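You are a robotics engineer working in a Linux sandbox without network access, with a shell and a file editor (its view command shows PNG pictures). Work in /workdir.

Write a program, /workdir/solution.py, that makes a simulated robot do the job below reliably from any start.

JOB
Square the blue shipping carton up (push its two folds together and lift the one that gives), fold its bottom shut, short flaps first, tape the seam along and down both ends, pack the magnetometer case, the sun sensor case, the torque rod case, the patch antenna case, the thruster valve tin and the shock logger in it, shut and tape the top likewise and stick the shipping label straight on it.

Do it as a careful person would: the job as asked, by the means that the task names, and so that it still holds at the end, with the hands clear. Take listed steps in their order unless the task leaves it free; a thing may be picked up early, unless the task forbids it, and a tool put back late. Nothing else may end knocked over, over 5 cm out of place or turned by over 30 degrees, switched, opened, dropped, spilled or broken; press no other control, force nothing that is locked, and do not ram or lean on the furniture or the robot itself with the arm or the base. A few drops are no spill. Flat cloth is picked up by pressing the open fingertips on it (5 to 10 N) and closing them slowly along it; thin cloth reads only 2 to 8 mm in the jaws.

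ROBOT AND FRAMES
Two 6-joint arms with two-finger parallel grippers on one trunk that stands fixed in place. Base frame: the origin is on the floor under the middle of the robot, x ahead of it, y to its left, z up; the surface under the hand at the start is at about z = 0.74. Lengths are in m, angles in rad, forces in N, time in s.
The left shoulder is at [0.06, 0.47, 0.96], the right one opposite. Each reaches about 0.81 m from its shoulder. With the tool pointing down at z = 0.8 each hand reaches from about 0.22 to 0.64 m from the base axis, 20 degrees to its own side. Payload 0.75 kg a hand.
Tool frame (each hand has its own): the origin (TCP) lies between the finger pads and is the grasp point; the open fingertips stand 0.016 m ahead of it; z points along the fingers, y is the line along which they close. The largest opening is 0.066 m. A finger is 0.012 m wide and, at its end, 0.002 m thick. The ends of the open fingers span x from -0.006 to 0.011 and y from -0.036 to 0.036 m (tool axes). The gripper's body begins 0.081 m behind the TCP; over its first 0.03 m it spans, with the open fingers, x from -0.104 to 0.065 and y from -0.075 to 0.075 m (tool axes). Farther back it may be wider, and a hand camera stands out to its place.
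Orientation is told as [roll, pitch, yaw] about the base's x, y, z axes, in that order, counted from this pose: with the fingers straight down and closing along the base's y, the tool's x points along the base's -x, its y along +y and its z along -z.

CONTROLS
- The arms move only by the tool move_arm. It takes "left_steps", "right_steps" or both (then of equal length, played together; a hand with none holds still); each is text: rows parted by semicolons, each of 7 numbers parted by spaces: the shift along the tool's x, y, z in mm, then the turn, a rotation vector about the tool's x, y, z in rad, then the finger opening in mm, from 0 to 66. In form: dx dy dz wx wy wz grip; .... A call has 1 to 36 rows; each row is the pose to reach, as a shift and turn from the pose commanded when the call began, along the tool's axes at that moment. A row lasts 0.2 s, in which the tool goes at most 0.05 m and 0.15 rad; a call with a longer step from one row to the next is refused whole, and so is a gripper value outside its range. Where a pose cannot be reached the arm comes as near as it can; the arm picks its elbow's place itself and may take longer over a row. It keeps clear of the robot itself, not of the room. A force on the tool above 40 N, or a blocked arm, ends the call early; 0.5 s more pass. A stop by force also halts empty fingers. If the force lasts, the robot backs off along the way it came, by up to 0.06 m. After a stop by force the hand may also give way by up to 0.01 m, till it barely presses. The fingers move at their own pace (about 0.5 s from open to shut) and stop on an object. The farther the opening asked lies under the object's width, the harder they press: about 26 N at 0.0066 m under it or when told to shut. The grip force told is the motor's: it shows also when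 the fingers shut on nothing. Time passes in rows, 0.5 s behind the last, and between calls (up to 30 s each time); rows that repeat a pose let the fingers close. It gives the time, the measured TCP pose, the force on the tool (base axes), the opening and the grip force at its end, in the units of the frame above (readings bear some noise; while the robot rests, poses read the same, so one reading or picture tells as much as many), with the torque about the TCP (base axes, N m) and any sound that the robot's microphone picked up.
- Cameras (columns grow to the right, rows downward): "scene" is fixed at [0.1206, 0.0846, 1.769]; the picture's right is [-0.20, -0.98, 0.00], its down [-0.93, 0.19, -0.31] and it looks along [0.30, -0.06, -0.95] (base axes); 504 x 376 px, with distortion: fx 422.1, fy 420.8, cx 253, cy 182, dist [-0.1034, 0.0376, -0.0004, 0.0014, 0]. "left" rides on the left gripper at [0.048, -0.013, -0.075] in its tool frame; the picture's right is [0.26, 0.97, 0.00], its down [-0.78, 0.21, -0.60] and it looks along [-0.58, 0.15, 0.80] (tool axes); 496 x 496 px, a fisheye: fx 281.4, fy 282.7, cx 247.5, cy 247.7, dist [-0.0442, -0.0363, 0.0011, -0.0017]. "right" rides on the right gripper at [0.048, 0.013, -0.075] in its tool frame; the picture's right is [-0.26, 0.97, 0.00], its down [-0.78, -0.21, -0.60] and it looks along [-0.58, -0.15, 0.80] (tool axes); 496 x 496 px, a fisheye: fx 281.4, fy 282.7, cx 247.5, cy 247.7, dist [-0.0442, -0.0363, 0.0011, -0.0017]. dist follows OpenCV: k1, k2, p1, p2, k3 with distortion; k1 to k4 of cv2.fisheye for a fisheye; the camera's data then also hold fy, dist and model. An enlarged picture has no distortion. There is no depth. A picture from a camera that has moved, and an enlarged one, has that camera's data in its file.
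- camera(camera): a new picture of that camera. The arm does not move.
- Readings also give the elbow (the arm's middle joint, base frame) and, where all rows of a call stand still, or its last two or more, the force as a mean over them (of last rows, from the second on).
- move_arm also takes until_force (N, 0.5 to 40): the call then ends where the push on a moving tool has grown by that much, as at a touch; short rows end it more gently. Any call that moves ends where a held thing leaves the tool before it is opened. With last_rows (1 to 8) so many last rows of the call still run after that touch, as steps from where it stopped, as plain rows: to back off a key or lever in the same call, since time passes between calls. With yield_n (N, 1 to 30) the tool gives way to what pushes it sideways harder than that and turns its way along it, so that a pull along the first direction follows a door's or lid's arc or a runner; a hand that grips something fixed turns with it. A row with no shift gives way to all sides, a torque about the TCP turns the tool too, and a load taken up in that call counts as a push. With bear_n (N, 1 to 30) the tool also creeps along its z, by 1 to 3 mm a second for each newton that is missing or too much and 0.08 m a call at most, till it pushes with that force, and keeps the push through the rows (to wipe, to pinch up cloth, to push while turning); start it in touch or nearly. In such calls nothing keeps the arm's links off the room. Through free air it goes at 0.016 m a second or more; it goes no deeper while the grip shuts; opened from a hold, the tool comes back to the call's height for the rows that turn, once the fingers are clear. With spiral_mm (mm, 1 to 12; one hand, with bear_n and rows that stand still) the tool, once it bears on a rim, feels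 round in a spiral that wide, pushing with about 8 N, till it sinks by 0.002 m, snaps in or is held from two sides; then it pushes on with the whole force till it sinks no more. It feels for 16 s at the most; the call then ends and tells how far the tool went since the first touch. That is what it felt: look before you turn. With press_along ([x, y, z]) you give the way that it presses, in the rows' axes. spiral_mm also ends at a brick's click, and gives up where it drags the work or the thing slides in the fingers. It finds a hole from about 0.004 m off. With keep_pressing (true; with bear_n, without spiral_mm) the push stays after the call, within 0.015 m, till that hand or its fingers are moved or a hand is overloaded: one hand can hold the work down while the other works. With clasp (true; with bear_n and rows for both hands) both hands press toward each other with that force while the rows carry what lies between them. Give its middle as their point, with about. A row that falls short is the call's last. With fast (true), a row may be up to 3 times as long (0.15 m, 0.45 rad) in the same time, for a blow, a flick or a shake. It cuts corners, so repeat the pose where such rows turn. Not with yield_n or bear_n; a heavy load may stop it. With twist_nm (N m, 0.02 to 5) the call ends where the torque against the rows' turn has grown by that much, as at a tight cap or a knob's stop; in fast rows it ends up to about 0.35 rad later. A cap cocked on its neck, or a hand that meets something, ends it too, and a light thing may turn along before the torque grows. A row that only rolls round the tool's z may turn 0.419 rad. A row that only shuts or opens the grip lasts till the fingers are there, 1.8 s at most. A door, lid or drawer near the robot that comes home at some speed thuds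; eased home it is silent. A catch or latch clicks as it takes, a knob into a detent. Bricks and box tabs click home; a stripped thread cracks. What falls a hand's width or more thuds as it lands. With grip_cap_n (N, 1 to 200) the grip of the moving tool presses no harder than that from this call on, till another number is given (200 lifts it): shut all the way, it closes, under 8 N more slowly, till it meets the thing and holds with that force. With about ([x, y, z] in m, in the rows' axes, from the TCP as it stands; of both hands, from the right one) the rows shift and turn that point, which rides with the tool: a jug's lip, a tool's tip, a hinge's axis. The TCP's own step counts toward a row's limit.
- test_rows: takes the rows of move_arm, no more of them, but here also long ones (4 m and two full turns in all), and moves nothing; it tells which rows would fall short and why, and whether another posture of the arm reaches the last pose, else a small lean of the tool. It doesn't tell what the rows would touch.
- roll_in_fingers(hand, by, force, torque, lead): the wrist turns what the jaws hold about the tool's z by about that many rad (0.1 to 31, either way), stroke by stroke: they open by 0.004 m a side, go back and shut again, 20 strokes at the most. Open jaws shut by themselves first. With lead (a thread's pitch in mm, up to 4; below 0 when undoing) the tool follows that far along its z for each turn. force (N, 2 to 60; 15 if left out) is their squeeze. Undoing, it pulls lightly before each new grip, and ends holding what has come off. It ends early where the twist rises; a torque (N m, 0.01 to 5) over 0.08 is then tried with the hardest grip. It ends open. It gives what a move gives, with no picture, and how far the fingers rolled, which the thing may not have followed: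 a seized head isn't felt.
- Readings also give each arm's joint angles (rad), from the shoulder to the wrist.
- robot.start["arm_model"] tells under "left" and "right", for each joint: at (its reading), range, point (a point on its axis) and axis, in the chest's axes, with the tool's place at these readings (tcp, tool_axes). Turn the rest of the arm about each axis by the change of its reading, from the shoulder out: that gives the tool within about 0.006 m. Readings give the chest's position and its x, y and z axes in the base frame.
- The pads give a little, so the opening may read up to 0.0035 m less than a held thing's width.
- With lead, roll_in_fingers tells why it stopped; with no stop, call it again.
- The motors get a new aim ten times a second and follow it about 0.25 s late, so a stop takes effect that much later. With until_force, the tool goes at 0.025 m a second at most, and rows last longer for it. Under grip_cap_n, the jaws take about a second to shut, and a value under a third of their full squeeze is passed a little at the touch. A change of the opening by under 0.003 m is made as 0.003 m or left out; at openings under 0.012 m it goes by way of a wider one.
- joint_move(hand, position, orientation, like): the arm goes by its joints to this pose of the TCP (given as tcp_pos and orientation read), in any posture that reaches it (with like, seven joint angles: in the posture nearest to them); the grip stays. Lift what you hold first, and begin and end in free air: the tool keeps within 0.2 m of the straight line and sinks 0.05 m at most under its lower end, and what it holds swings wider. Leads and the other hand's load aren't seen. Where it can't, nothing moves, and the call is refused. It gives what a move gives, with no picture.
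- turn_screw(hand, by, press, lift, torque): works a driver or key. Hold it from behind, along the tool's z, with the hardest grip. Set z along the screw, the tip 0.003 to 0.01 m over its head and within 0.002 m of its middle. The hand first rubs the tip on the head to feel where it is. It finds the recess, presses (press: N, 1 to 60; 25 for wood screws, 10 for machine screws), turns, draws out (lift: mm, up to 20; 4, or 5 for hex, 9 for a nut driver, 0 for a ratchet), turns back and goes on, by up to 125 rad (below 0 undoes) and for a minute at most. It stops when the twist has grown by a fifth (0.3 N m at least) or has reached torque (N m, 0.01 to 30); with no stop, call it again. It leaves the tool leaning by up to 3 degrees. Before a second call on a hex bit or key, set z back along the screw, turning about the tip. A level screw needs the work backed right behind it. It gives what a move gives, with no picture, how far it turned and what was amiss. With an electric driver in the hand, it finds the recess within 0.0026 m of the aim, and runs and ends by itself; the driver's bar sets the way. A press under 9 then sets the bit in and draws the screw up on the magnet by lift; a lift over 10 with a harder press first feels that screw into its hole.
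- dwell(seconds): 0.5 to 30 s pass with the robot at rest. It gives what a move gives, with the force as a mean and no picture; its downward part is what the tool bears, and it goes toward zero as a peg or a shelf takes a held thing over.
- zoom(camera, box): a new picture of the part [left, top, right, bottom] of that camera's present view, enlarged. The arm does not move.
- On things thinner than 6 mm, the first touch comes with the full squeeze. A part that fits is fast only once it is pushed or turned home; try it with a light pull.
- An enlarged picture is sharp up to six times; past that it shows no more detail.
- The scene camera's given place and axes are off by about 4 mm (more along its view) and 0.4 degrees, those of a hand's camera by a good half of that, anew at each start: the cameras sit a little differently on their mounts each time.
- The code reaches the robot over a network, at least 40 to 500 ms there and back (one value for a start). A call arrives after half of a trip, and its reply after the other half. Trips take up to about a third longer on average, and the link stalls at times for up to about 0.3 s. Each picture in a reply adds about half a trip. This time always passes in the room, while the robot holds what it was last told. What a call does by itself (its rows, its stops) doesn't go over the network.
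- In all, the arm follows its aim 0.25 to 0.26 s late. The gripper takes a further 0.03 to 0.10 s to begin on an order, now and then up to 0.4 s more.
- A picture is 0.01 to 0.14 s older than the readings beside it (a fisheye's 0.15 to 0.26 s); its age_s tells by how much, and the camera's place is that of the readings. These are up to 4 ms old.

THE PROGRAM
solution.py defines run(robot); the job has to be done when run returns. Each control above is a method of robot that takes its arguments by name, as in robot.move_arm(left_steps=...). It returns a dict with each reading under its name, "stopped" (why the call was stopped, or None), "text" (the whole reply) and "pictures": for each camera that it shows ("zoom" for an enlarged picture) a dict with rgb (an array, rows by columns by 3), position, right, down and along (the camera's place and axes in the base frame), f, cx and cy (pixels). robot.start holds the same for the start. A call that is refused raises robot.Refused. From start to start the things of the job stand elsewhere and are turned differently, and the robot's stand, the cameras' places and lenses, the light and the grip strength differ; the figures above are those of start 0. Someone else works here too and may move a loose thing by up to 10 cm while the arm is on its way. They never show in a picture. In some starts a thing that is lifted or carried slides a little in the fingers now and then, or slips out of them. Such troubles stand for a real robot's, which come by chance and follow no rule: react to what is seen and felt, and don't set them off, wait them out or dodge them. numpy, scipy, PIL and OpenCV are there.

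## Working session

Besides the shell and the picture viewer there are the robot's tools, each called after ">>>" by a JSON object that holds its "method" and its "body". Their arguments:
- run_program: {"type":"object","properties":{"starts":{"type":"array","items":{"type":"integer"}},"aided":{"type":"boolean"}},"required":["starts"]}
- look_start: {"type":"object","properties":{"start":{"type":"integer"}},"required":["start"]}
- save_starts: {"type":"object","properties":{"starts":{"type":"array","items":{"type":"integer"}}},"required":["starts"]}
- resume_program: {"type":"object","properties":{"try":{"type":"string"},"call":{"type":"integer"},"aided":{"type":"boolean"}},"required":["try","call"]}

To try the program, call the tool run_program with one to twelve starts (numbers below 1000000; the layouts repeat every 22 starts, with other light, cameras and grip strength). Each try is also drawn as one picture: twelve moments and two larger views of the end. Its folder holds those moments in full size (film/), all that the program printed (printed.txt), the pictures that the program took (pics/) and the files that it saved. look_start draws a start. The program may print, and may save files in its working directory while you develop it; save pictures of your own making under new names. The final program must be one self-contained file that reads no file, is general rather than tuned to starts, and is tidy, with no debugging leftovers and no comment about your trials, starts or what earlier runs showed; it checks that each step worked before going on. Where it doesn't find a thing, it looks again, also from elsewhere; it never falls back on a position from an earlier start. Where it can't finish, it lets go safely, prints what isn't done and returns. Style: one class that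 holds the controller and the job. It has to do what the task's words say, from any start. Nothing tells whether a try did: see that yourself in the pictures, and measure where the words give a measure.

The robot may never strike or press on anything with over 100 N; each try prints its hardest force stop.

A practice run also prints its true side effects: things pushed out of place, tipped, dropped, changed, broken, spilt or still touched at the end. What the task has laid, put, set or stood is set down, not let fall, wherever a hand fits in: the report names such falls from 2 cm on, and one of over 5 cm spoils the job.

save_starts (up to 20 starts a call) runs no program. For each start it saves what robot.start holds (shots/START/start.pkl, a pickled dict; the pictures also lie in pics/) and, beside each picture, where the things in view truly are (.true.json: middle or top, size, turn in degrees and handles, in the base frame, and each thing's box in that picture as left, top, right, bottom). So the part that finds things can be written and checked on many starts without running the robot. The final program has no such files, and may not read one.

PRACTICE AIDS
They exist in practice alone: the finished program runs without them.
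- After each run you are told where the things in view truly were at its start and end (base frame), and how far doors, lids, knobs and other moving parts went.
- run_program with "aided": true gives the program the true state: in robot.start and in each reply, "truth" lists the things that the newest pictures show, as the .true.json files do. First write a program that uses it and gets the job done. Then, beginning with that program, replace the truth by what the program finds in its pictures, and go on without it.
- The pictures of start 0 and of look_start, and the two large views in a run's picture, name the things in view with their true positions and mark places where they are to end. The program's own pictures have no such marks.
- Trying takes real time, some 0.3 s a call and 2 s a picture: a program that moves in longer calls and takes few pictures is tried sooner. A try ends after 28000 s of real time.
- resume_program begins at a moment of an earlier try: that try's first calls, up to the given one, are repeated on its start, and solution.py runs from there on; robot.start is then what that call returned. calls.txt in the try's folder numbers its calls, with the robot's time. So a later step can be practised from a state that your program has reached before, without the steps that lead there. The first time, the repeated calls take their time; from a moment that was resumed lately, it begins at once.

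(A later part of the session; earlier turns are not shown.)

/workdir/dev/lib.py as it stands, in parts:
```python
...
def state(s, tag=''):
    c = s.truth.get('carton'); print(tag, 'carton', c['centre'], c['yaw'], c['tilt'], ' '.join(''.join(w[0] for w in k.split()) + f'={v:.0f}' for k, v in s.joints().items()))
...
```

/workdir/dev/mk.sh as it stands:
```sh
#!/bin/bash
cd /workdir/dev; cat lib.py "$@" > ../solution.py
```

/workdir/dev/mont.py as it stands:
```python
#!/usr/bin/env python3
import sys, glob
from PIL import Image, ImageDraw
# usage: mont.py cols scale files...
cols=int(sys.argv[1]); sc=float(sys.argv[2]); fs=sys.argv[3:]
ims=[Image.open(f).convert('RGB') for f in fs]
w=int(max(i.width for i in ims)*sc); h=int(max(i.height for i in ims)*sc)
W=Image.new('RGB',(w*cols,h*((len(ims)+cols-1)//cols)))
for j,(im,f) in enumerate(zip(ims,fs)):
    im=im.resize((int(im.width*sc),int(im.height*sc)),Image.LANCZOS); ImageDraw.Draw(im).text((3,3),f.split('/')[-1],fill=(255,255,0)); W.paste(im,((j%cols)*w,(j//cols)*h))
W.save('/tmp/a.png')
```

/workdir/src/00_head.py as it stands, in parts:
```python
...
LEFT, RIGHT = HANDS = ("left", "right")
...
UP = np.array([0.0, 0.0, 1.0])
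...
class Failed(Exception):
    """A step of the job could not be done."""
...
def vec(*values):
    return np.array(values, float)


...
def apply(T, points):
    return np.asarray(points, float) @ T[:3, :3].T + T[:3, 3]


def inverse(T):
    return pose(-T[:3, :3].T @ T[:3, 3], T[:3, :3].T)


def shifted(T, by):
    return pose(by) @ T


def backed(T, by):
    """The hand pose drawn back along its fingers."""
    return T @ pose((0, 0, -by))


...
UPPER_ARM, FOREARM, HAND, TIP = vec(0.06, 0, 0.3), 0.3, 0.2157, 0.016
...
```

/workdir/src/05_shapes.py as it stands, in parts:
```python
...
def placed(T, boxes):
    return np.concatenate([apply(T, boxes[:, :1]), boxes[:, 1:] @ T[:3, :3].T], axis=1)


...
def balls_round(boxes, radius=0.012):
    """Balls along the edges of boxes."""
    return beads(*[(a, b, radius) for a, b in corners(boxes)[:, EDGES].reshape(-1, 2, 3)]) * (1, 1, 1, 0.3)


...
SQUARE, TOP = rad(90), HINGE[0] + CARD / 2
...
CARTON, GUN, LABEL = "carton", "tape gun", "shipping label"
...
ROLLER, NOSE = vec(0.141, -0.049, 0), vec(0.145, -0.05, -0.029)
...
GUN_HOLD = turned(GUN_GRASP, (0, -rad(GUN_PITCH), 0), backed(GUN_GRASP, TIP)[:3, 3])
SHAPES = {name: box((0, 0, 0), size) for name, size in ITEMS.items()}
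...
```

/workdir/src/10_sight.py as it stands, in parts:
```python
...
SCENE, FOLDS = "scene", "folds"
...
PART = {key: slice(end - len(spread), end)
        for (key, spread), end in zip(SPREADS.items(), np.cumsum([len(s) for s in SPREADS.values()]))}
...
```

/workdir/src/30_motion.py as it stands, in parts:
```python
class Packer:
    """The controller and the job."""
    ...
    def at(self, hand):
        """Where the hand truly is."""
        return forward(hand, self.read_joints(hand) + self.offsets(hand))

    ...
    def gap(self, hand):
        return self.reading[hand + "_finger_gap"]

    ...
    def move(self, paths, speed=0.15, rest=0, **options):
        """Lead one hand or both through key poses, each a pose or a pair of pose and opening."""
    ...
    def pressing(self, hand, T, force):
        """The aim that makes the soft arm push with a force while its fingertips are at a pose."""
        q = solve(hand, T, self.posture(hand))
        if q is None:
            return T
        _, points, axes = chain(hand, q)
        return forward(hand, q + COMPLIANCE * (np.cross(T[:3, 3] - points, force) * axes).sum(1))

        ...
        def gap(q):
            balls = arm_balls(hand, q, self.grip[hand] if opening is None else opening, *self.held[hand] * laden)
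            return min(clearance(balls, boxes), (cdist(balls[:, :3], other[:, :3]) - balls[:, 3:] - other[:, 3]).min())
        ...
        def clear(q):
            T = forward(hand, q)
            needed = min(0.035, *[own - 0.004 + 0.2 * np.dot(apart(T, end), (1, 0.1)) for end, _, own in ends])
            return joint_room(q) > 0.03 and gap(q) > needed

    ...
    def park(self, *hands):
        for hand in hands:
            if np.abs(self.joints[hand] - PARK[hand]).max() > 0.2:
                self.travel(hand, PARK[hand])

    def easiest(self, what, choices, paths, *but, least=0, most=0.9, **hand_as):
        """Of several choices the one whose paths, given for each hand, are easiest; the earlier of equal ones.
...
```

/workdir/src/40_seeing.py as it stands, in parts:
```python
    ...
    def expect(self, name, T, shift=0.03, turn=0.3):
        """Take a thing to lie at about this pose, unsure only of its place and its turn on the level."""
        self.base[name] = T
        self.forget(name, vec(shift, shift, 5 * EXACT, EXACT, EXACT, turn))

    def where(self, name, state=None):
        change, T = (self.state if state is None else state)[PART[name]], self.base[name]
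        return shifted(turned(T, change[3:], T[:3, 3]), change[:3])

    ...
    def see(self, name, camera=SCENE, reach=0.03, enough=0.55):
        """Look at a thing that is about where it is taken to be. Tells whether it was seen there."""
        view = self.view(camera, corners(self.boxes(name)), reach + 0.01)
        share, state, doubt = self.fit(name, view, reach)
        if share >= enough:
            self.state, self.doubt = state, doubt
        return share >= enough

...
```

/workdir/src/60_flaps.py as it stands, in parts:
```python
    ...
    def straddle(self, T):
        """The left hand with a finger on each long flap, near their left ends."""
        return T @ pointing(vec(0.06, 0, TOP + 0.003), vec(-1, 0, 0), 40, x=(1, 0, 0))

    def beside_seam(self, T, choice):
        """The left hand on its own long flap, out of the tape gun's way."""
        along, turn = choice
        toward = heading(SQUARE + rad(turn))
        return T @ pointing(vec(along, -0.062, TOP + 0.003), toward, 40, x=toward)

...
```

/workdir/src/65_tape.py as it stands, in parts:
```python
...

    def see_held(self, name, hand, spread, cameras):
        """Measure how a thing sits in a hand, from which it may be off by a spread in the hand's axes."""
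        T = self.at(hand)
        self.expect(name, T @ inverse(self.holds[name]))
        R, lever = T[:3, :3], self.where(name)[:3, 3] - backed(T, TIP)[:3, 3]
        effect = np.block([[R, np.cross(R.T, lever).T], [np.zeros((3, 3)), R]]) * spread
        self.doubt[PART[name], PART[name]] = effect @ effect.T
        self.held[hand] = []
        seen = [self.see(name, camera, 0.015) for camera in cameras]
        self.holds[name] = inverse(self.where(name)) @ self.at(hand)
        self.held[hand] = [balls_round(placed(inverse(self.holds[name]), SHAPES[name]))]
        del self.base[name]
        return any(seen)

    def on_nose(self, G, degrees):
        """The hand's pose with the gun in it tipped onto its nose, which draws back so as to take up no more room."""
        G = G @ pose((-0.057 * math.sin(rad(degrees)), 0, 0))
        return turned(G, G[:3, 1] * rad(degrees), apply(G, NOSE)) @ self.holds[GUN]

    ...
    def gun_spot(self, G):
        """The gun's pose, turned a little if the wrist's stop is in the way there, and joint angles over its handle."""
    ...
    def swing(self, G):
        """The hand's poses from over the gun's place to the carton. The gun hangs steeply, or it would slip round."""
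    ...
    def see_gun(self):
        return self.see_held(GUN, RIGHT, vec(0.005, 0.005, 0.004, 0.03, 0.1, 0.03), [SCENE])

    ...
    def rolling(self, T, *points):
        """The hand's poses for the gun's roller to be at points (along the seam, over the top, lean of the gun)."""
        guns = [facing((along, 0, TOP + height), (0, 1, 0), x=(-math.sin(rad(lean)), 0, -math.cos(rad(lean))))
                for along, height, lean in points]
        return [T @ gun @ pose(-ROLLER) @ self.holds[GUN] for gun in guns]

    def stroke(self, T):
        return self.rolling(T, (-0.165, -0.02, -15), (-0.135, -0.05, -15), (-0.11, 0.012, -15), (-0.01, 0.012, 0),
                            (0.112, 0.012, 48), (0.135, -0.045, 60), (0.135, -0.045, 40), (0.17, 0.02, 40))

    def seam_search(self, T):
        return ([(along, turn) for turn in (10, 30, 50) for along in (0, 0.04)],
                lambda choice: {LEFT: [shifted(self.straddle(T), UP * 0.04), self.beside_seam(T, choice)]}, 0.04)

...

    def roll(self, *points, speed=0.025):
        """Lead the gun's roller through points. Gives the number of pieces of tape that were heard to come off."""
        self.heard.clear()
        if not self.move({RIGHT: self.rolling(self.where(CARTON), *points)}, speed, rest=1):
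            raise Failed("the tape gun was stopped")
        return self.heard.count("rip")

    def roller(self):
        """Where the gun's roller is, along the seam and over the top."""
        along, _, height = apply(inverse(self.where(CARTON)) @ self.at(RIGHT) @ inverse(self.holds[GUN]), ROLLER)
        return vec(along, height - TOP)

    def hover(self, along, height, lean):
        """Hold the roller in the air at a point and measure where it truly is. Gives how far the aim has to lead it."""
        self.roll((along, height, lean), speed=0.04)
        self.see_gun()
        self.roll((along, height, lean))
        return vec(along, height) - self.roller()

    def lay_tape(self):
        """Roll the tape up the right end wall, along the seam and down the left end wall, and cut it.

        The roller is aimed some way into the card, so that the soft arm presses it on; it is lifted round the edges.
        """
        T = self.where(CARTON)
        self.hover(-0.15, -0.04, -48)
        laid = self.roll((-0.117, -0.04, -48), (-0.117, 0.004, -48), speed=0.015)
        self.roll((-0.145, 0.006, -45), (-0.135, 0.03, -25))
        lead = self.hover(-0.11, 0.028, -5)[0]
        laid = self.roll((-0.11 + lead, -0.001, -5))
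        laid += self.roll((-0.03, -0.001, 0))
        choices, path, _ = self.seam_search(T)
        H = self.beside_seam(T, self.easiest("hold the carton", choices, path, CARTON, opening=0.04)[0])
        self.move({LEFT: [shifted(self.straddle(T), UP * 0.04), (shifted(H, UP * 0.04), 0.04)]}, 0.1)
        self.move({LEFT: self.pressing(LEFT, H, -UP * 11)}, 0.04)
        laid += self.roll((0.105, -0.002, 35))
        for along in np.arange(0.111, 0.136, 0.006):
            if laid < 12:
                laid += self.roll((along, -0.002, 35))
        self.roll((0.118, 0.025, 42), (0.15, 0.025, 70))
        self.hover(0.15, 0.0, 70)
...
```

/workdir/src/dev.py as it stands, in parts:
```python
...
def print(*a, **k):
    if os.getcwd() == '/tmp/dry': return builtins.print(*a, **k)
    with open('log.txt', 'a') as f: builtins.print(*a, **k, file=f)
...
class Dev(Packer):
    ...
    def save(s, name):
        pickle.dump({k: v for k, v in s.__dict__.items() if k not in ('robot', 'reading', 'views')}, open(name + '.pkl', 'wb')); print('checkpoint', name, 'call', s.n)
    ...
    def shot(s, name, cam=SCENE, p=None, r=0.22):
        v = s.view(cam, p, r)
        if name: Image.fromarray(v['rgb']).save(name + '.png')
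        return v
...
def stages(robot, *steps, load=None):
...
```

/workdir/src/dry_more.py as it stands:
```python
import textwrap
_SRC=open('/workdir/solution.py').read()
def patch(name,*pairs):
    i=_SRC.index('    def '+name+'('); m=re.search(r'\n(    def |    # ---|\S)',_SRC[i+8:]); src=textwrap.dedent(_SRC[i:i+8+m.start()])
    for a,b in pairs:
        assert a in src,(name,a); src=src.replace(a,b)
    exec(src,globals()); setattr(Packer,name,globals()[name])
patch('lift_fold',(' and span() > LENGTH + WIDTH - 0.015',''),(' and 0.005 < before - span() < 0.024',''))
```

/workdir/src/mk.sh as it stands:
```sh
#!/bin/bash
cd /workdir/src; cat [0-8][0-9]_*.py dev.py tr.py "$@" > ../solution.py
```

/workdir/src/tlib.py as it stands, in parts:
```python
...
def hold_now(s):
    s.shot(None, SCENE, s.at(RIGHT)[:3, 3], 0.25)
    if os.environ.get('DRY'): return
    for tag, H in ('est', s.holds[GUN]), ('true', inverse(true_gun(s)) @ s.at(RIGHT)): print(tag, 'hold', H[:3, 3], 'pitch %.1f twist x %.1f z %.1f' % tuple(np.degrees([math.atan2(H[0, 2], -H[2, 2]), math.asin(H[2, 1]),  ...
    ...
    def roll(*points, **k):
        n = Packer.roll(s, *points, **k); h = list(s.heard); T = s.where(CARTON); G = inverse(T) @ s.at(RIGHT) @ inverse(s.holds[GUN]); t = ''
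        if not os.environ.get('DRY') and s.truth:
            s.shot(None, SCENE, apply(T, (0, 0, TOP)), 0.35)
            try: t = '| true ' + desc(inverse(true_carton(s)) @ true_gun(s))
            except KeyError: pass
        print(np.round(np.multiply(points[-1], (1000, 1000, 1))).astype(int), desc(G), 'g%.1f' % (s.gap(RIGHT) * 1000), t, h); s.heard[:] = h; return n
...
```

```bash
cd /workdir/runs/087_start0; cat log.txt | grep -v "mv |" | cut -c1-170; python3 /workdir/dev/mont.py 3 0.9 a.png b.png c.png d.png e.png
```

```text
from /workdir/runs/082_start0/gu2.pkl
== watch
 truth ([0.308, -0.171, 0.876], -31.0, 90) lw=92 ltf=-0 lbf=91 bbf=90 fbf=90 bw=88 ftf=1 btf=-0 rw=92 rbf=91 rtf=0
== second
[-150  -46  -48] [-153    0  -50] lean -47 roll 0 yaw -0 g21.6 | true [-150    2  -57] lean -46 roll -1 yaw 0 []
[-115  -46  -48] [-132    3  -54] lean -45 roll -1 yaw 0 g22.4 | true [-138    5  -73] lean -40 roll -1 yaw 0 []
[-115  -34  -48] [-130    3  -42] lean -45 roll -1 yaw -0 g22.7 | true [-137    6  -64] lean -39 roll -2 yaw -2 []
[-170   20  -20] [-172    3   16] lean -20 roll 1 yaw -0 g21.8 | true [-178    3    4] lean -17 roll 0 yaw 0 []
[-105   28   -5] [-107    0   29] lean -5 roll 0 yaw -0 g21.6 | true [-113   -6   20] lean -3 roll -1 yaw 4 []
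      <203 rip>
[-105   -1   -5] [-106   -8   20] lean -4 roll -2 yaw 1 g21.6 | true [-108   -9   13] lean -4 roll -2 yaw 4 ['rip']
[-170   30  -20] [-173    1   31] lean -20 roll -0 yaw -0 g21.6 | true [-174    5   21] lean -19 roll 1 yaw 0 []
[-45  28  -5] [-48  -1  29] lean -5 roll -0 yaw 0 g21.6 | true [-50  -1  22] lean -5 roll 0 yaw 0 []
      <213 snap, rip>
[-45  -1  -5] [-44  -9  19] lean -5 roll -3 yaw 1 g21.6 | true [-44  -3  13] lean -5 roll -1 yaw 0 ['snap', 'rip']
      <215 rip>
      <216 snap>
[-150   30  -20] [-154    0   29] lean -19 roll 0 yaw 0 g21.6 | true [-154    6   21] lean -19 roll 2 yaw 1 ['rip', 'snap']
 truth ([0.305, -0.172, 0.876], -31.0, 90) lw=92 ltf=-0 lbf=91 bbf=90 fbf=90 bw=88 ftf=1 btf=-0 rw=92 rbf=90 rtf=0
[218] t=465 end | l [ 0.305 -0.066  0.932] e[ 7 -8 31] F[ 1  1 16] g65.8 | r [ 0.559 -0.212  1.115] e[ 2 -1  0] F[-10  -2  -9] g21.6/25
```

View /tmp/a.png

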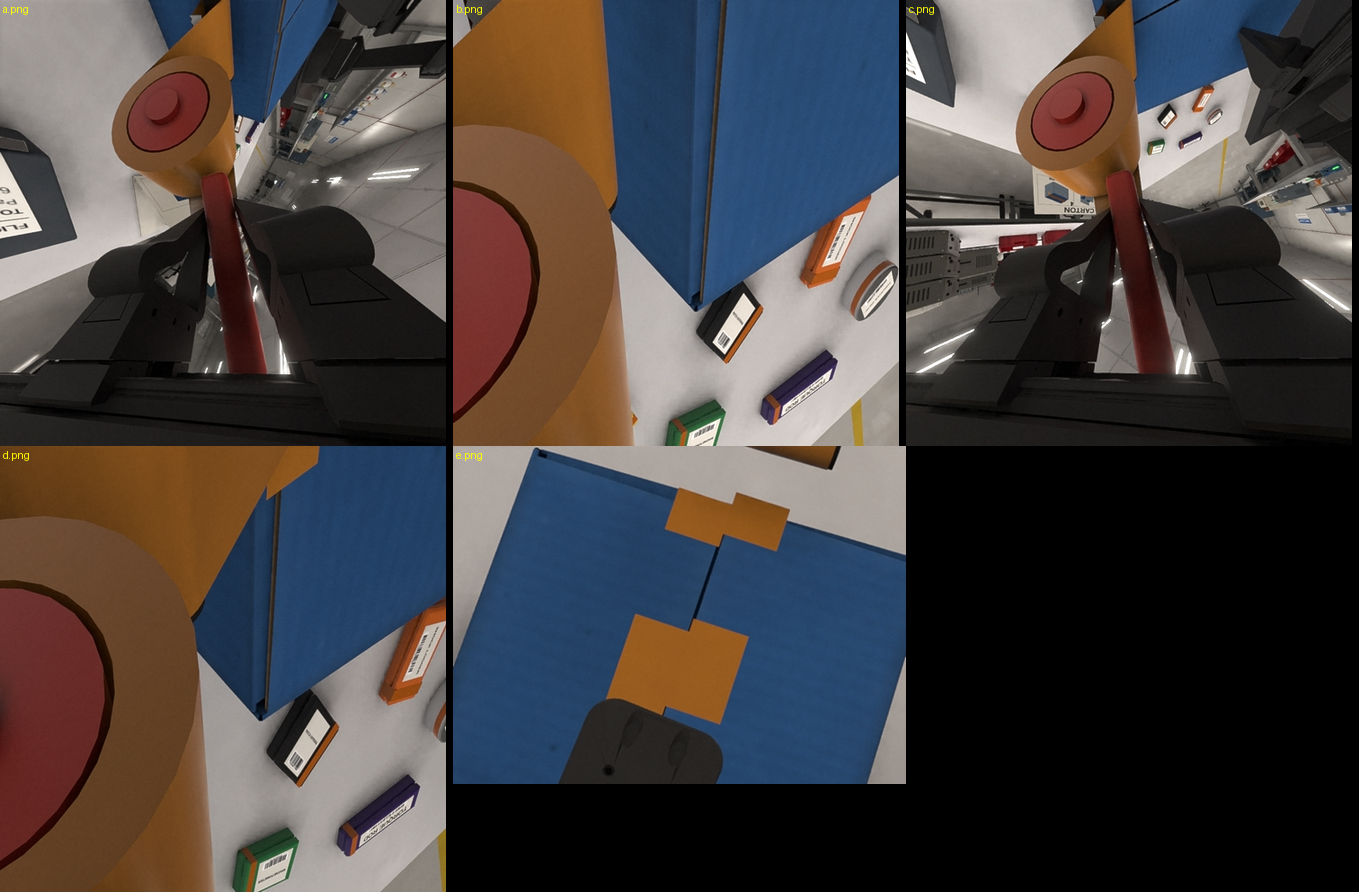

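```bash
cd /workdir/src; cat > t4.py <<'E'
def second(s):
    T = s.where(CARTON); s.quiet = 1
    def pic(n, u): s.roll((u, 0.03, -5), (-0.15, 0.03, -15)); s.shot(n, SCENE, apply(T, (-0.07, 0, TOP)), 0.07); s.roll((u, 0.03, -5))
    s.roll((-0.15, 0.03, -15), (-0.068, 0.028, -5), speed=0.04)
    s.roll((-0.068, -0.001, -5))
    s.roll((-0.09, -0.001, -5))
    s.roll((-0.112, -0.001, -5))
    pic('a', -0.11)
    s.roll((-0.11, -0.001, -5)); s.roll((-0.047, -0.001, -5))
    s.roll((-0.047, 0.03, -5), (-0.01, 0.03, -5)); s.roll((-0.01, -0.001, -5))
    pic('b', -0.01)
def run(robot): stages(robot, watch, second, load='gu2')
E
./mk.sh tlib.py t4.py; ./dry.py 0 | tail -3 | cut -c1-200
```

```text
[-150   30  -15] [-150    0   30] lean -15 roll 0 yaw -0 g0.0  []
[-10  30  -5] [-10   0  30] lean -5 roll 0 yaw 0 g0.0  []
dry end 0 65.4
```

>>> {"method": "resume_program", "body": {"try": "082_start0", "call": 183, "aided": true}}

```text
start 0: the program ran to its end; ended at 446 s after 29 calls; force stops 0; side effects: ship carton back bottom is still touched; ship carton front bottom is still touched; ship gun is still touched; picture: runs/088_start0/film.png
truly, at the start (base frame, m): blue shipping carton middle [0.391, -0.018, 0.742], turned -96.0 degrees; magnetometer case middle [0.532, 0.235, 0.754], turned -41.0 degrees; blue shipping carton inside top [0.346, -0.013, 0.828], turned -96.0 degrees; sun sensor case middle [0.585, 0.082, 0.753], turned 87.0 degrees; torque rod case middle [0.401, 0.359, 0.754], turned -23.0 degrees; patch antenna case middle [0.442, 0.157, 0.751], turned 100.0 degrees; thruster valve tin middle [0.304, 0.316, 0.756], turned 8.0 degrees; shock logger middle [0.334, 0.212, 0.75], turned 44.0 degrees; shipping label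 middle [0.658, -0.363, 0.815], turned -92.0 degrees; blue shipping carton left wall middle [0.394, 0.017, 0.749], turned to 2.0 degrees (shut 90.0, open 0.0); blue shipping carton left top flap middle [0.484, 0.008, 0.749], turned to 0.0 degrees (shut 90.0, open 0.0); blue shipping carton left bottom flap middle [0.305, 0.026, 0.749], turned to 0.0 degrees (shut 90.0, open 0.0); blue shipping carton back bottom flap middle [0.28, -0.177, 0.752], turned to 0.0 degrees (shut 90.0, open 0.0); blue shipping carton front bottom flap middle [0.297, -0.008, 0.742], turned to 0.0 degrees (shut 90.0, open 0.0); blue shipping carton back wall middle [0.374, -0.187, 0.752], turned to 178.0 degrees (shut 90.0, open 0.0); blue shipping carton front top flap middle [0.484, -0.027, 0.742], turned to 0.0 degrees (shut 90.0, open 0.0)
truly, at the end (base frame, m): blue shipping carton middle [0.307, -0.171, 0.876], turned -31.0 degrees; magnetometer case middle [0.532, 0.235, 0.754], turned -41.0 degrees; blue shipping carton inside top [0.351, -0.097, 0.921], turned -31.0 degrees; sun sensor case middle [0.585, 0.082, 0.753], turned 87.0 degrees; torque rod case middle [0.401, 0.359, 0.754], turned -23.0 degrees; patch antenna case middle [0.442, 0.157, 0.751], turned 100.0 degrees; thruster valve tin middle [0.304, 0.316, 0.756], turned 8.0 degrees; shock logger middle [0.334, 0.212, 0.75], turned 44.0 degrees; shipping label middle [0.658, -0.363, 0.815], turned -92.0 degrees; blue shipping carton left bottom flap middle [0.282, -0.053, 0.922], turned to 91.3 degrees (shut 90.0, open 0.0); blue shipping carton back bottom flap middle [0.369, -0.057, 0.927], turned to 90.3 degrees (shut 90.0, open 0.0); blue shipping carton front bottom flap middle [0.329, -0.135, 0.927], turned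 to 90.3 degrees (shut 90.0, open 0.0); red tape gun middle [0.412, -0.135, 1.091], turned 162.0 degrees; blue shipping carton left wall middle [0.245, -0.032, 0.876], turned to 92.1 degrees (shut 90.0, open 0.0); blue shipping carton back wall middle [0.391, -0.02, 0.876], turned to 87.9 degrees (shut 90.0, open 0.0); blue shipping carton right bottom flap middle [0.415, -0.138, 0.923], turned to 90.5 degrees (shut 90.0, open 0.0)
truly, parts that move: blue shipping carton left wall turns from 90 (shut) to 0 (open) degrees: 2 at the start, 2 to 92.1 on the way, 92.1 at the end; blue shipping carton left top flap turns from 90 (shut) to 0 (open) degrees: 0 at the start, 0 to 0 on the way, 0 at the end; blue shipping carton left bottom flap turns from 90 (shut) to 0 (open) degrees: 0 at the start, 0 to 91.4 on the way, 91.3 at the end; blue shipping carton back bottom flap turns from 90 (shut) to 0 (open) degrees: 0 at the start, 0 to 90.3 on the way, 90.3 at the end; blue shipping carton front bottom flap turns from 90 (shut) to 0 (open) degrees: 0 at the start, 0 to 90.3 on the way, 90.3 at the end; blue shipping carton back wall turns from 90 (shut) to 0 (open) degrees: 178 at the start, 87.9 to 178 on the way, 87.9 at the end; blue shipping carton front top flap turns from 90 (shut) to 0 (open) degrees: 0 at the start, 0 to 0 on the way, 0 at the end; blue shipping carton right bottom flap turns from 90 (shut) to 0 (open) degrees: 90.6 at the start, 90.5 to 90.6 on the way, 90.5 at the end
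```

```bash
cd /workdir/runs/088_start0; cat log.txt | grep -v "mv |" | cut -c1-170; python3 /workdir/dev/mont.py 2 0.8 a.png b.png
```

```text
from /workdir/runs/082_start0/gu2.pkl
== watch
 truth ([0.308, -0.171, 0.876], -31.0, 90) lw=92 ltf=-0 lbf=91 bbf=90 fbf=90 bw=88 ftf=1 btf=-0 rw=92 rbf=91 rtf=0
== second
[-68  28  -5] [-69  -1  29] lean -5 roll -0 yaw -0 g21.6 | true [-72  -4  24] lean -4 roll -1 yaw 3 []
      <186 rip>
[-68  -1  -5] [-67  -8  18] lean -5 roll -2 yaw 1 g21.6 | true [-68  -6  13] lean -5 roll -3 yaw 0 ['rip']
[-90  -1  -5] [-83  -9  14] lean -7 roll -2 yaw 1 g22.1 | true [-75  -2  12] lean -9 roll -1 yaw 0 []
      <190 rip>
[-112   -1   -5] [-104   -9   14] lean -6 roll -2 yaw 1 g22.1 | true [-96  -2  12] lean -9 roll -1 yaw 0 ['rip']
[-150   30  -15] [-153    0   30] lean -14 roll 0 yaw 0 g21.8 | true [-151    3   25] lean -15 roll 0 yaw 0 []
[-110   30   -5] [-112   -1   31] lean -5 roll -0 yaw -0 g21.8 | true [-110    2   27] lean -6 roll 0 yaw 0 []
      <198 rip>
[-110   -1   -5] [-109   -7   17] lean -5 roll -2 yaw 1 g21.8 | true [-107   -1   13] lean -6 roll -1 yaw 0 ['rip']
      <200 rip, rip>
[-47  -1  -5] [-49  -7  16] lean -5 roll -2 yaw 1 g21.8 | true [-48  -3  12] lean -6 roll -1 yaw 0 ['rip', 'rip']
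[-10  30  -5] [-11  -1  32] lean -5 roll 0 yaw -0 g21.8 | true [-9  3 29] lean -6 roll 1 yaw 0 []
      <204 rip>
[-10  -1  -5] [-7 -8 16] lean -5 roll -2 yaw 1 g21.8 | true [-6 -1 12] lean -6 roll -0 yaw 0 ['rip']
      <206 snap>
[-150   30  -15] [-154    0   30] lean -14 roll -0 yaw -0 g21.8 | true [-153    9   24] lean -15 roll 2 yaw 0 ['snap']
[-10  30  -5] [-12  -2  31] lean -5 roll -0 yaw -0 g21.8 | true [-12   3  27] lean -5 roll 1 yaw 0 []
 truth ([0.307, -0.171, 0.876], -31.0, 90) lw=92 ltf=-0 lbf=91 bbf=90 fbf=90 bw=88 ftf=1 btf=-0 rw=92 rbf=90 rtf=0
[212] t=446 end | l [ 0.306 -0.066  0.932] e[ 8 -8 31] F[ 2  0 16] g65.8 | r [ 0.402 -0.115  1.134] e[2 0 1] F[6 4 0] g21.8/25
```

View /tmp/a.png

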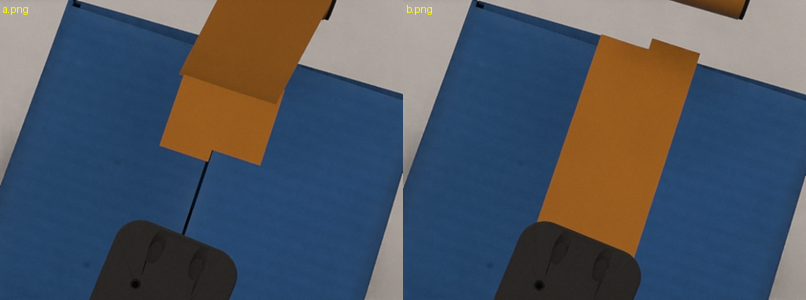

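```bash
cd /workdir/src; python3 - <<'E'
p='65_tape.py'; s=open(p).read()
s=s.replace("vec(0.005, 0.005, 0.004, 0.03, 0.1, 0.03)","vec(0.005, 0.001, 0.004, 0.02, 0.1, 0.02)")
old=s[s.index("    def stroke(self, T):"):s.index("    def seam_search(")]
s=s.replace(old,'''    def stroke(self, T):
        return self.rolling(T, (-0.165, 0, -15), (-0.152, -0.045, -48), (-0.135, 0.012, -48), (-0.11, 0.03, -5), (-0.01, 0.012, 0),
                            (0.12, 0.012, 35), (0.155, 0.025, 70), (0.135, -0.05, 70), (0.135, -0.05, 38), (0.16, 0.04, 45))

''')
s=s[:s.index("    def roll(self")]+'''    def roll(self, *points, speed=0.025):
        """Lead the gun's roller through points. Tells whether tape was heard to come off the roll."""
        self.heard.clear()
        if not self.move({RIGHT: self.rolling(self.where(CARTON), *points)}, speed, rest=1):
            raise Failed("the tape gun was stopped")
        return "rip" in self.heard

    def tape_wall(self, side, first, last, lean):
        """Feel for an end wall and roll over it from one height to another. Gives where along the seam the aim lay.

        The roller presses hard enough when it trails its aim or begins to pry the fingers open.
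        """
        def trails(along):
            self.roll((along, first, lean))
            G = inverse(self.where(CARTON)) @ self.at(RIGHT) @ inverse(self.holds[GUN])
            return vec(side * (apply(G, ROLLER)[0] - along), self.gap(RIGHT))

        self.roll((side * 0.157, first, lean), speed=0.04)
        free = trails(side * 0.15)
        for along in side * np.arange(0.14, 0.1, -0.003):
            if (trails(along) - free > (0.009, 0.0004)).any():
                break
        for deeper in (0, 0.003, 0.006, 0.009):
            if self.roll(*[(along - side * deeper, height, lean) for height in (last, first, last)], speed=0.02):
                return along - side * deeper
        raise Failed("the tape doesn't stick to the end wall")

    def lay_tape(self):
        """Roll the tape up the right end wall, along the seam and down the left end wall, and cut it.

        The roller is aimed some way into the card, so that the soft arm presses it on; it is lifted round the edges.
        """
        T = self.where(CARTON)
        start = self.tape_wall(-1, -0.038, 0.008, -48)
        self.roll((start - 0.024, 0.01, -45), (start - 0.014, 0.036, -25), (start + 0.02, 0.033, -5))
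        self.roll((start + 0.02, -0.001, -5), (start + 0.005, -0.001, -5), (-0.03, -0.001, 0))
        choices, path, _ = self.seam_search(T)
        H = self.beside_seam(T, self.easiest("hold the carton", choices, path, CARTON, opening=0.04)[0])
        self.move({LEFT: [shifted(self.straddle(T), UP * 0.04), (shifted(H, UP * 0.04), 0.04)]}, 0.1)
        self.move({LEFT: self.pressing(LEFT, H, -UP * 11)}, 0.04)
        self.roll((start + 0.245, -0.002, 35))
        self.roll((start + 0.245, 0.028, 42), (0.157, 0.028, 70))
        end = self.tape_wall(1, -0.003, -0.042, 70)
        self.roll((end + 0.004, -0.042, 55), (end + 0.004, -0.042, 38))
        self.roll((0.16, -0.04, 45), (0.16, 0.05, 45), speed=0.06)
        self.move({LEFT: shifted(H, UP * 0.06 - T[:3, 1] * 0.04)})
        self.park(LEFT)
        self.roll((0.05, 0.045, 20), (-0.16, 0.045, -5), speed=0.08)
'''
open(p,'w').write(s)
E
cat >> dry_more.py <<'E'
_roll=Packer.roll
Packer.roll=lambda s,*a,**k:_roll(s,*a,**k) or True
patch('tape_wall',('(trails(along) - free > (0.009, 0.0004)).any()','trails(along) is not None and abs(along) < 0.121'))
E
cat > t3.py <<'E'
def gl(s): s.gunlog = 1
def run(robot): stages(robot, gl, watch, 'lay_tape', unwatch, '>ta2', 'put_gun_back', '>pb', lambda s: s.park(RIGHT), walls, top, load='gu2')
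E
cat >> tlib.py <<'E'
def top(s): s.shot('c', SCENE, apply(s.where(CARTON), (0, 0, TOP)), 0.16)
E
./mk.sh tlib.py t3.py; ./dry.py 0 | tail -5 | cut -c1-200
```

```text
  easiest reach the tape gun T {'r': (0.55, [0.1, 0.2, 2.1, -0.0, 1.0, 2.8])}
  easiest swing the tape gun [[0.38, -0.47, 1.01], 72, 1] {'r': (0.55, [0.2, 0.4, 1.4, -0.1, 1.7, 2.9])}
== walls
== top
dry end 0 202.20000000000002
```

>>> {"method": "resume_program", "body": {"try": "082_start0", "call": 183, "aided": true}}

```text
start 0: the program ran to its end; ended at 581 s after 72 calls; force stops 0; side effects: none; picture: runs/089_start0/film.png
truly, at the start (base frame, m): blue shipping carton middle [0.391, -0.018, 0.742], turned -96.0 degrees; magnetometer case middle [0.532, 0.235, 0.754], turned -41.0 degrees; blue shipping carton inside top [0.346, -0.013, 0.828], turned -96.0 degrees; sun sensor case middle [0.585, 0.082, 0.753], turned 87.0 degrees; torque rod case middle [0.401, 0.359, 0.754], turned -23.0 degrees; patch antenna case middle [0.442, 0.157, 0.751], turned 100.0 degrees; thruster valve tin middle [0.304, 0.316, 0.756], turned 8.0 degrees; shock logger middle [0.334, 0.212, 0.75], turned 44.0 degrees; shipping label middle [0.658, -0.363, 0.815], turned -92.0 degrees; blue shipping carton left wall middle [0.394, 0.017, 0.749], turned to 2.0 degrees (shut 90.0, open 0.0); blue shipping carton left top flap middle [0.484, 0.008, 0.749], turned to 0.0 degrees (shut 90.0, open 0.0); blue shipping carton left bottom flap middle [0.305, 0.026, 0.749], turned to 0.0 degrees (shut 90.0, open 0.0); blue shipping carton back bottom flap middle [0.28, -0.177, 0.752], turned to 0.0 degrees (shut 90.0, open 0.0); blue shipping carton front bottom flap middle [0.297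, -0.008, 0.742], turned to 0.0 degrees (shut 90.0, open 0.0); blue shipping carton back wall middle [0.374, -0.187, 0.752], turned to 178.0 degrees (shut 90.0, open 0.0); blue shipping carton front top flap middle [0.484, -0.027, 0.742], turned to 0.0 degrees (shut 90.0, open 0.0)
truly, at the end (base frame, m): blue shipping carton middle [0.309, -0.165, 0.876], turned -31.0 degrees; magnetometer case middle [0.532, 0.235, 0.754], turned -41.0 degrees; blue shipping carton inside top [0.354, -0.09, 0.921], turned -31.0 degrees; sun sensor case middle [0.585, 0.082, 0.753], turned 87.0 degrees; torque rod case middle [0.401, 0.359, 0.754], turned -23.0 degrees; patch antenna case middle [0.442, 0.157, 0.751], turned 100.0 degrees; thruster valve tin middle [0.304, 0.316, 0.756], turned 8.0 degrees; shock logger middle [0.334, 0.212, 0.75], turned 44.0 degrees; shipping label middle [0.658, -0.363, 0.815], turned -92.0 degrees
truly, parts that move: blue shipping carton left wall turns from 90 (shut) to 0 (open) degrees: 2 at the start, 2 to 92.1 on the way, 92 at the end; blue shipping carton left top flap turns from 90 (shut) to 0 (open) degrees: 0 at the start, 0 to 0 on the way, -0 at the end; blue shipping carton left bottom flap turns from 90 (shut) to 0 (open) degrees: 0 at the start, 0 to 91.4 on the way, 91.2 at the end; blue shipping carton back bottom flap turns from 90 (shut) to 0 (open) degrees: 0 at the start, 0 to 90.3 on the way, 90.3 at the end; blue shipping carton front bottom flap turns from 90 (shut) to 0 (open) degrees: 0 at the start, 0 to 90.3 on the way, 90.1 at the end; blue shipping carton back wall turns from 90 (shut) to 0 (open) degrees: 178 at the start, 87.9 to 178 on the way, 88 at the end; blue shipping carton front top flap turns from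 90 (shut) to 0 (open) degrees: 0 at the start, 0 to 0.9 on the way, 0.9 at the end; blue shipping carton right bottom flap turns from 90 (shut) to 0 (open) degrees: 90.6 at the start, 90.5 to 90.6 on the way, 90.5 at the end
```

```bash
cd /workdir/runs/089_start0; cat log.txt | grep -v "mv |\|  <" | cut -c1-170; python3 /workdir/dev/mont.py 3 0.7 c.png d.png e.png
```

```text
from /workdir/runs/082_start0/gu2.pkl
== gl
 truth ([0.308, -0.171, 0.876], -31.0, 90) lw=92 ltf=-0 lbf=91 bbf=90 fbf=90 bw=88 ftf=1 btf=-0 rw=92 rbf=91 rtf=0 gun [0.562, -0.227, 1.027] 148.0 90
== watch
 truth ([0.308, -0.171, 0.876], -31.0, 90) lw=92 ltf=-0 lbf=91 bbf=90 fbf=90 bw=88 ftf=1 btf=-0 rw=92 rbf=91 rtf=0 gun [0.562, -0.227, 1.027] 148.0 90
== lay_tape
[-157  -38  -48] [-161    2  -42] lean -47 roll 0 yaw -0 g21.6 | true [-153    6  -53] lean -46 roll -1 yaw -1 []
[-150  -38  -48] [-152    1  -43] lean -47 roll 0 yaw -0 g21.6 | true [-144    2  -54] lean -46 roll -1 yaw 0 []
[-140  -38  -48] [-145    1  -43] lean -47 roll -0 yaw -0 g21.6 | true [-138    1  -54] lean -46 roll -1 yaw 1 []
[-137  -38  -48] [-144    1  -43] lean -46 roll -0 yaw 0 g21.6 | true [-138    1  -55] lean -45 roll -1 yaw 1 []
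[-134  -38  -48] [-143    1  -43] lean -46 roll -0 yaw 0 g21.6 | true [-137    1  -55] lean -45 roll -1 yaw 1 []
[-131  -38  -48] [-143    1  -43] lean -46 roll -0 yaw 0 g21.8 | true [-138    2  -59] lean -44 roll -1 yaw 1 []
[-131    8  -48] [-141    1    1] lean -46 roll -0 yaw -0 g21.8 | true [-137   -1  -17] lean -43 roll -1 yaw 1 ['rip', 'rip']
[-111   33   -5] [-112   -1   34] lean -5 roll -0 yaw -0 g21.6 | true [-119    0   21] lean -3 roll -1 yaw -3 []
[-30  -1   0] [-32  -9  21] lean 0 roll -3 yaw 1 g22.1 | true [-29  -4  12] lean -1 roll -1 yaw 4 ['snap', 'rip', 'rip', 'rip', 'rip']
[114  -2  35] [112  -5   7] lean 35 roll -1 yaw -0 g23.0 | true [85  4 15] lean 41 roll 2 yaw 3 ['rip', 'rip', 'rip', 'rip', 'rip', 'rip']
[157  28  70] [160   1  24] lean 69 roll -0 yaw 0 g21.6 | true [148   2  25] lean 68 roll 0 yaw 3 []
[157  -3  70] [161   0  -8] lean 69 roll -0 yaw -0 g21.6 | true [148   0  -7] lean 68 roll -0 yaw 3 []
[150  -3  70] [153   0  -9] lean 69 roll -0 yaw 0 g21.6 | true [140   0  -9] lean 68 roll -0 yaw 3 []
[140  -3  70] [147   1 -11] lean 68 roll -0 yaw 0 g21.8 | true [136   0 -12] lean 66 roll -0 yaw 2 []
[137  -3  70] [146   1 -11] lean 68 roll -1 yaw -0 g21.8 | true [136   0 -14] lean 66 roll -0 yaw 2 []
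[134  -3  70] [145   1 -10] lean 68 roll -1 yaw -0 g21.8 | true [135   0 -15] lean 65 roll -0 yaw 2 []
[131  -3  70] [143   1 -11] lean 68 roll -1 yaw -0 g22.1 | true [136   1 -19] lean 64 roll -0 yaw 2 ['snap', 'rip']
[131 -42  70] [140   0 -49] lean 68 roll -1 yaw -0 g22.1 | true [136  -2 -59] lean 63 roll 1 yaw 1 ['rip']
[135 -42  38] [140   1 -45] lean 37 roll 0 yaw 0 g22.4 | true [144  -3 -55] lean 32 roll 1 yaw 0 []
[160  50  45] [166   1  48] lean 44 roll -0 yaw 0 g22.1 | true [166  -2  38] lean 39 roll 1 yaw 0 []
  easiest reach the tape gun T {'r': (0.53, [0.1, 0.1, 2.2, 0.0, 0.9, 2.8])}
  easiest swing the tape gun [[0.38, -0.47, 1.01], 72, 1] {'r': (0.55, [0.2, 0.4, 1.4, -0.1, 1.7, 2.9])}
  easiest hold the carton [0, 10] {'l': (0.98, [-1.3, 0.4, 1.4, 0.6, 0.9, -1.1])}
[-160   45   -5] [-163   -1   46] lean -4 roll -0 yaw -0 g21.8 | true [-162    8   34] lean -5 roll -0 yaw 0 []
 truth ([0.309, -0.165, 0.876], -31.0, 90) lw=92 ltf=-0 lbf=91 bbf=90 fbf=90 bw=88 ftf=1 btf=-0 rw=92 rbf=90 rtf=0 gun [0.539, -0.212, 1.098] 149.0 90
== unwatch
 truth ([0.309, -0.165, 0.876], -31.0, 90) lw=92 ltf=-0 lbf=91 bbf=90 fbf=90 bw=88 ftf=1 btf=-0 rw=92 rbf=90 rtf=0 gun [0.539, -0.212, 1.098] 149.0 90
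== >ta2
checkpoint ta2 call 237
== put_gun_back
  [240] fit tape scene 0.74 [ 0.471 -0.373  0.912] 26.1  
 truth ([0.309, -0.165, 0.876], -31.0, 90) lw=92 ltf=-0 lbf=91 bbf=90 fbf=90 bw=88 ftf=1 btf=-0 rw=92 rbf=90 rtf=0 gun [0.416, -0.405, 0.769] 28.0 0
== >pb
checkpoint pb call 245
== <lambda>
  easiest reach the tape gun T {'r': (0.55, [0.1, 0.2, 2.1, -0.0, 1.0, 2.8])}
  easiest swing the tape gun [[0.38, -0.47, 1.01], 72, 1] {'r': (0.55, [0.2, 0.4, 1.4, -0.1, 1.7, 2.9])}
 truth ([0.309, -0.165, 0.876], -31.0, 90) lw=92 ltf=-0 lbf=91 bbf=90 fbf=90 bw=88 ftf=1 btf=-0 rw=92 rbf=90 rtf=0 gun [0.416, -0.405, 0.769] 28.0 0
== walls
 truth ([0.309, -0.165, 0.876], -31.0, 90) lw=92 ltf=-0 lbf=91 bbf=90 fbf=90 bw=88 ftf=1 btf=-0 rw=92 rbf=90 rtf=0 gun [0.416, -0.405, 0.769] 28.0 0
== top
 truth ([0.309, -0.165, 0.876], -31.0, 90) lw=92 ltf=-0 lbf=91 bbf=90 fbf=90 bw=88 ftf=1 btf=-0 rw=92 rbf=90 rtf=0 gun [0.416, -0.405, 0.769] 28.0 0
[255] t=580 end | l [0.152 0.611 1.045] e[2 0 2] F[ 1  1 -2] g40.0 | r [ 0.151 -0.611  1.041] e[ 0  0 -2] F[ 1 -1  0] g40.3
```

View /tmp/a.png

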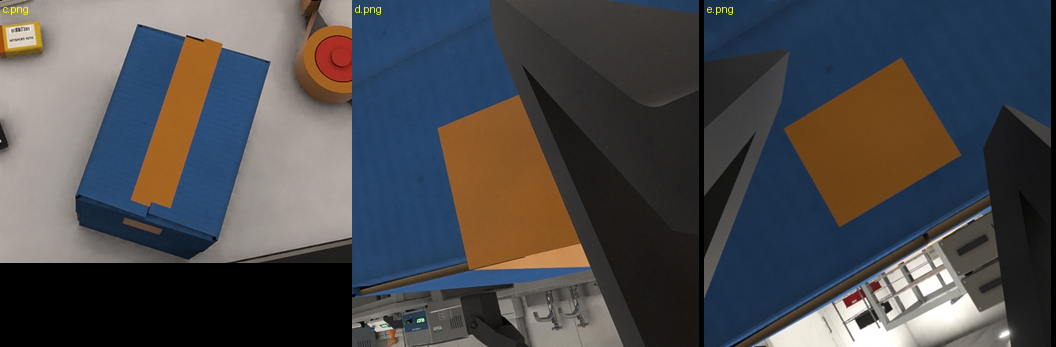

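```bash
cd /workdir/runs/089_start0; grep  "  <" log.txt | tr '\n' ' '; sed -n '196,215p' calls.txt | tr '\n' ';'; python3 - <<'E'
from PIL import Image
a=Image.open('c.png'); print(a.size); b=Image.open('../085_start0/c.png')
o=Image.new('RGB',(1200,600)); o.paste(a.crop((100,200,330,376)).resize((600,459),Image.LANCZOS),(0,0)); o.paste(a.crop((200,20,400,120)).resize((600,300),Image.LANCZOS),(600,0)); o.paste(b.crop((200,20,400,120)).resize((600,300),Image.LANCZOS),(600,300)); o.save('/tmp/a.png')
E
```

```text
      <197 rip, rip>       <204 snap, rip, rip, rip, rip>       <208 rip, rip, rip>       <209 rip, rip, rip>       <224 snap, rip>       <226 rip>       <233 snap> 196 395.0 s zoom;197 403.0 s move_arm;198 403.9 s move_arm;199 404.1 s zoom;200 412.2 s move_arm;201 420.1 s move_arm;202 424.8 s move_arm;203 425.0 s zoom;204 432.6 s move_arm;205 432.8 s zoom;206 438.1 s move_arm;207 440.6 s move_arm;208 448.7 s move_arm;209 453.2 s move_arm;210 453.4 s zoom;211 461.4 s move_arm;212 466.3 s move_arm;213 466.5 s zoom;214 468.3 s move_arm;215 468.5 s zoom;(504, 376)
```

View /tmp/a.png

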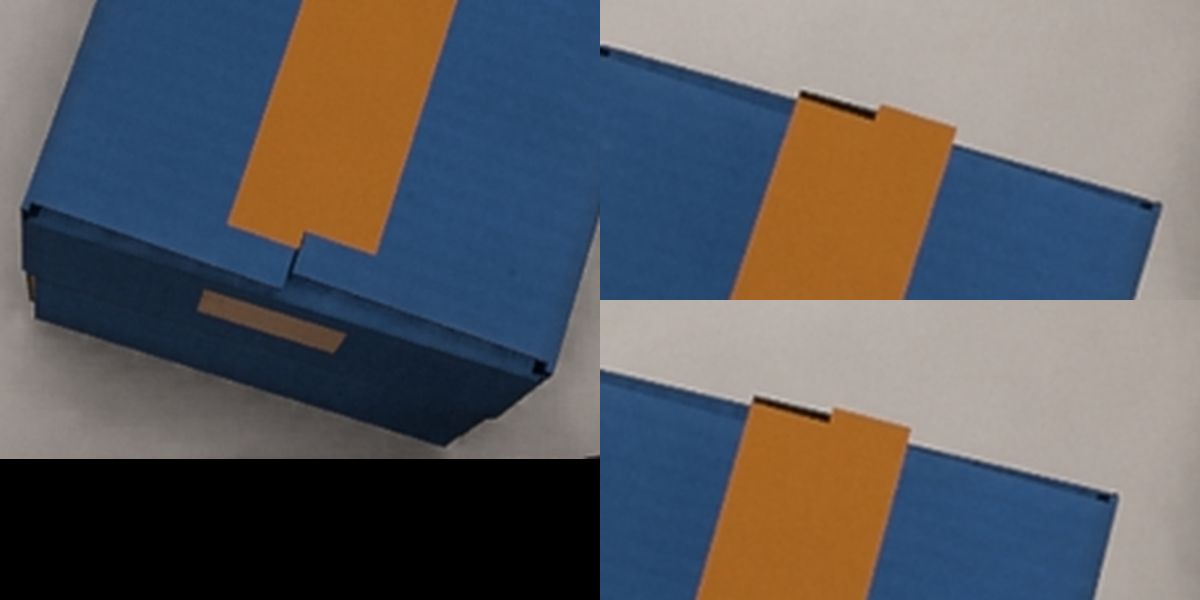

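```bash
cd /workdir/src; python3 - <<'E'
p='65_tape.py'; s=open(p).read()
old=s[s.index("    def see_held("):s.index("    def on_nose(")]
s=s.replace(old,'''    def see_held(self, name, hand, spread):
        """Measure how a thing sits in a hand, from which it may be off by a spread in the hand's axes."""
        T, before = self.at(hand), (self.state.copy(), self.doubt.copy())
        self.expect(name, T @ inverse(self.holds[name]))
        R, lever = T[:3, :3], self.where(name)[:3, 3] - backed(T, TIP)[:3, 3]
        effect = np.block([[R, np.cross(R.T, lever).T], [np.zeros((3, 3)), R]]) * spread
        self.doubt[PART[name], PART[name]] = effect @ effect.T
        self.held[hand] = []
        seen = self.see(name, hand, 0.012)
        self.holds[name] = inverse(self.where(name)) @ self.at(hand)
        self.held[hand] = [balls_round(placed(inverse(self.holds[name]), SHAPES[name]))]
        self.state, self.doubt = before
        del self.base[name]
        return seen

''')
s=s.replace("vec(0.005, 0.001, 0.004, 0.02, 0.1, 0.02), [SCENE])","vec(0.005, 0.001, 0.005, 0.03, 0.1, 0.03))")
open(p,'w').write(s)
E
cat > t4.py <<'E'
def second(s):
    hold_now(s)
    for p in (-0.165, 0, -15), (-0.16, -0.04, -48), (-0.11, 0.04, -5):
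        s.roll(p, speed=0.06); s.holds[GUN] = GUN_HOLD; s.see_gun(); hold_now(s); s.roll(p)
    s.roll((-0.165, 0.04, -15), speed=0.06)
    G = s.gun_spot(s.gun_place)[0]; s.move({RIGHT: s.swing(G)[-2::-1]}, 0.1); s.holds[GUN] = GUN_HOLD; s.see_gun(); hold_now(s)
def run(robot): stages(robot, watch, second, load='gu2')
E
./mk.sh tlib.py t4.py; ./dry.py 0 | tail -3 | cut -c1-200
```

```text
Failed: the right hand can't reach [ 0.61 -0.25  0.98]

dry end 0 3.8
```

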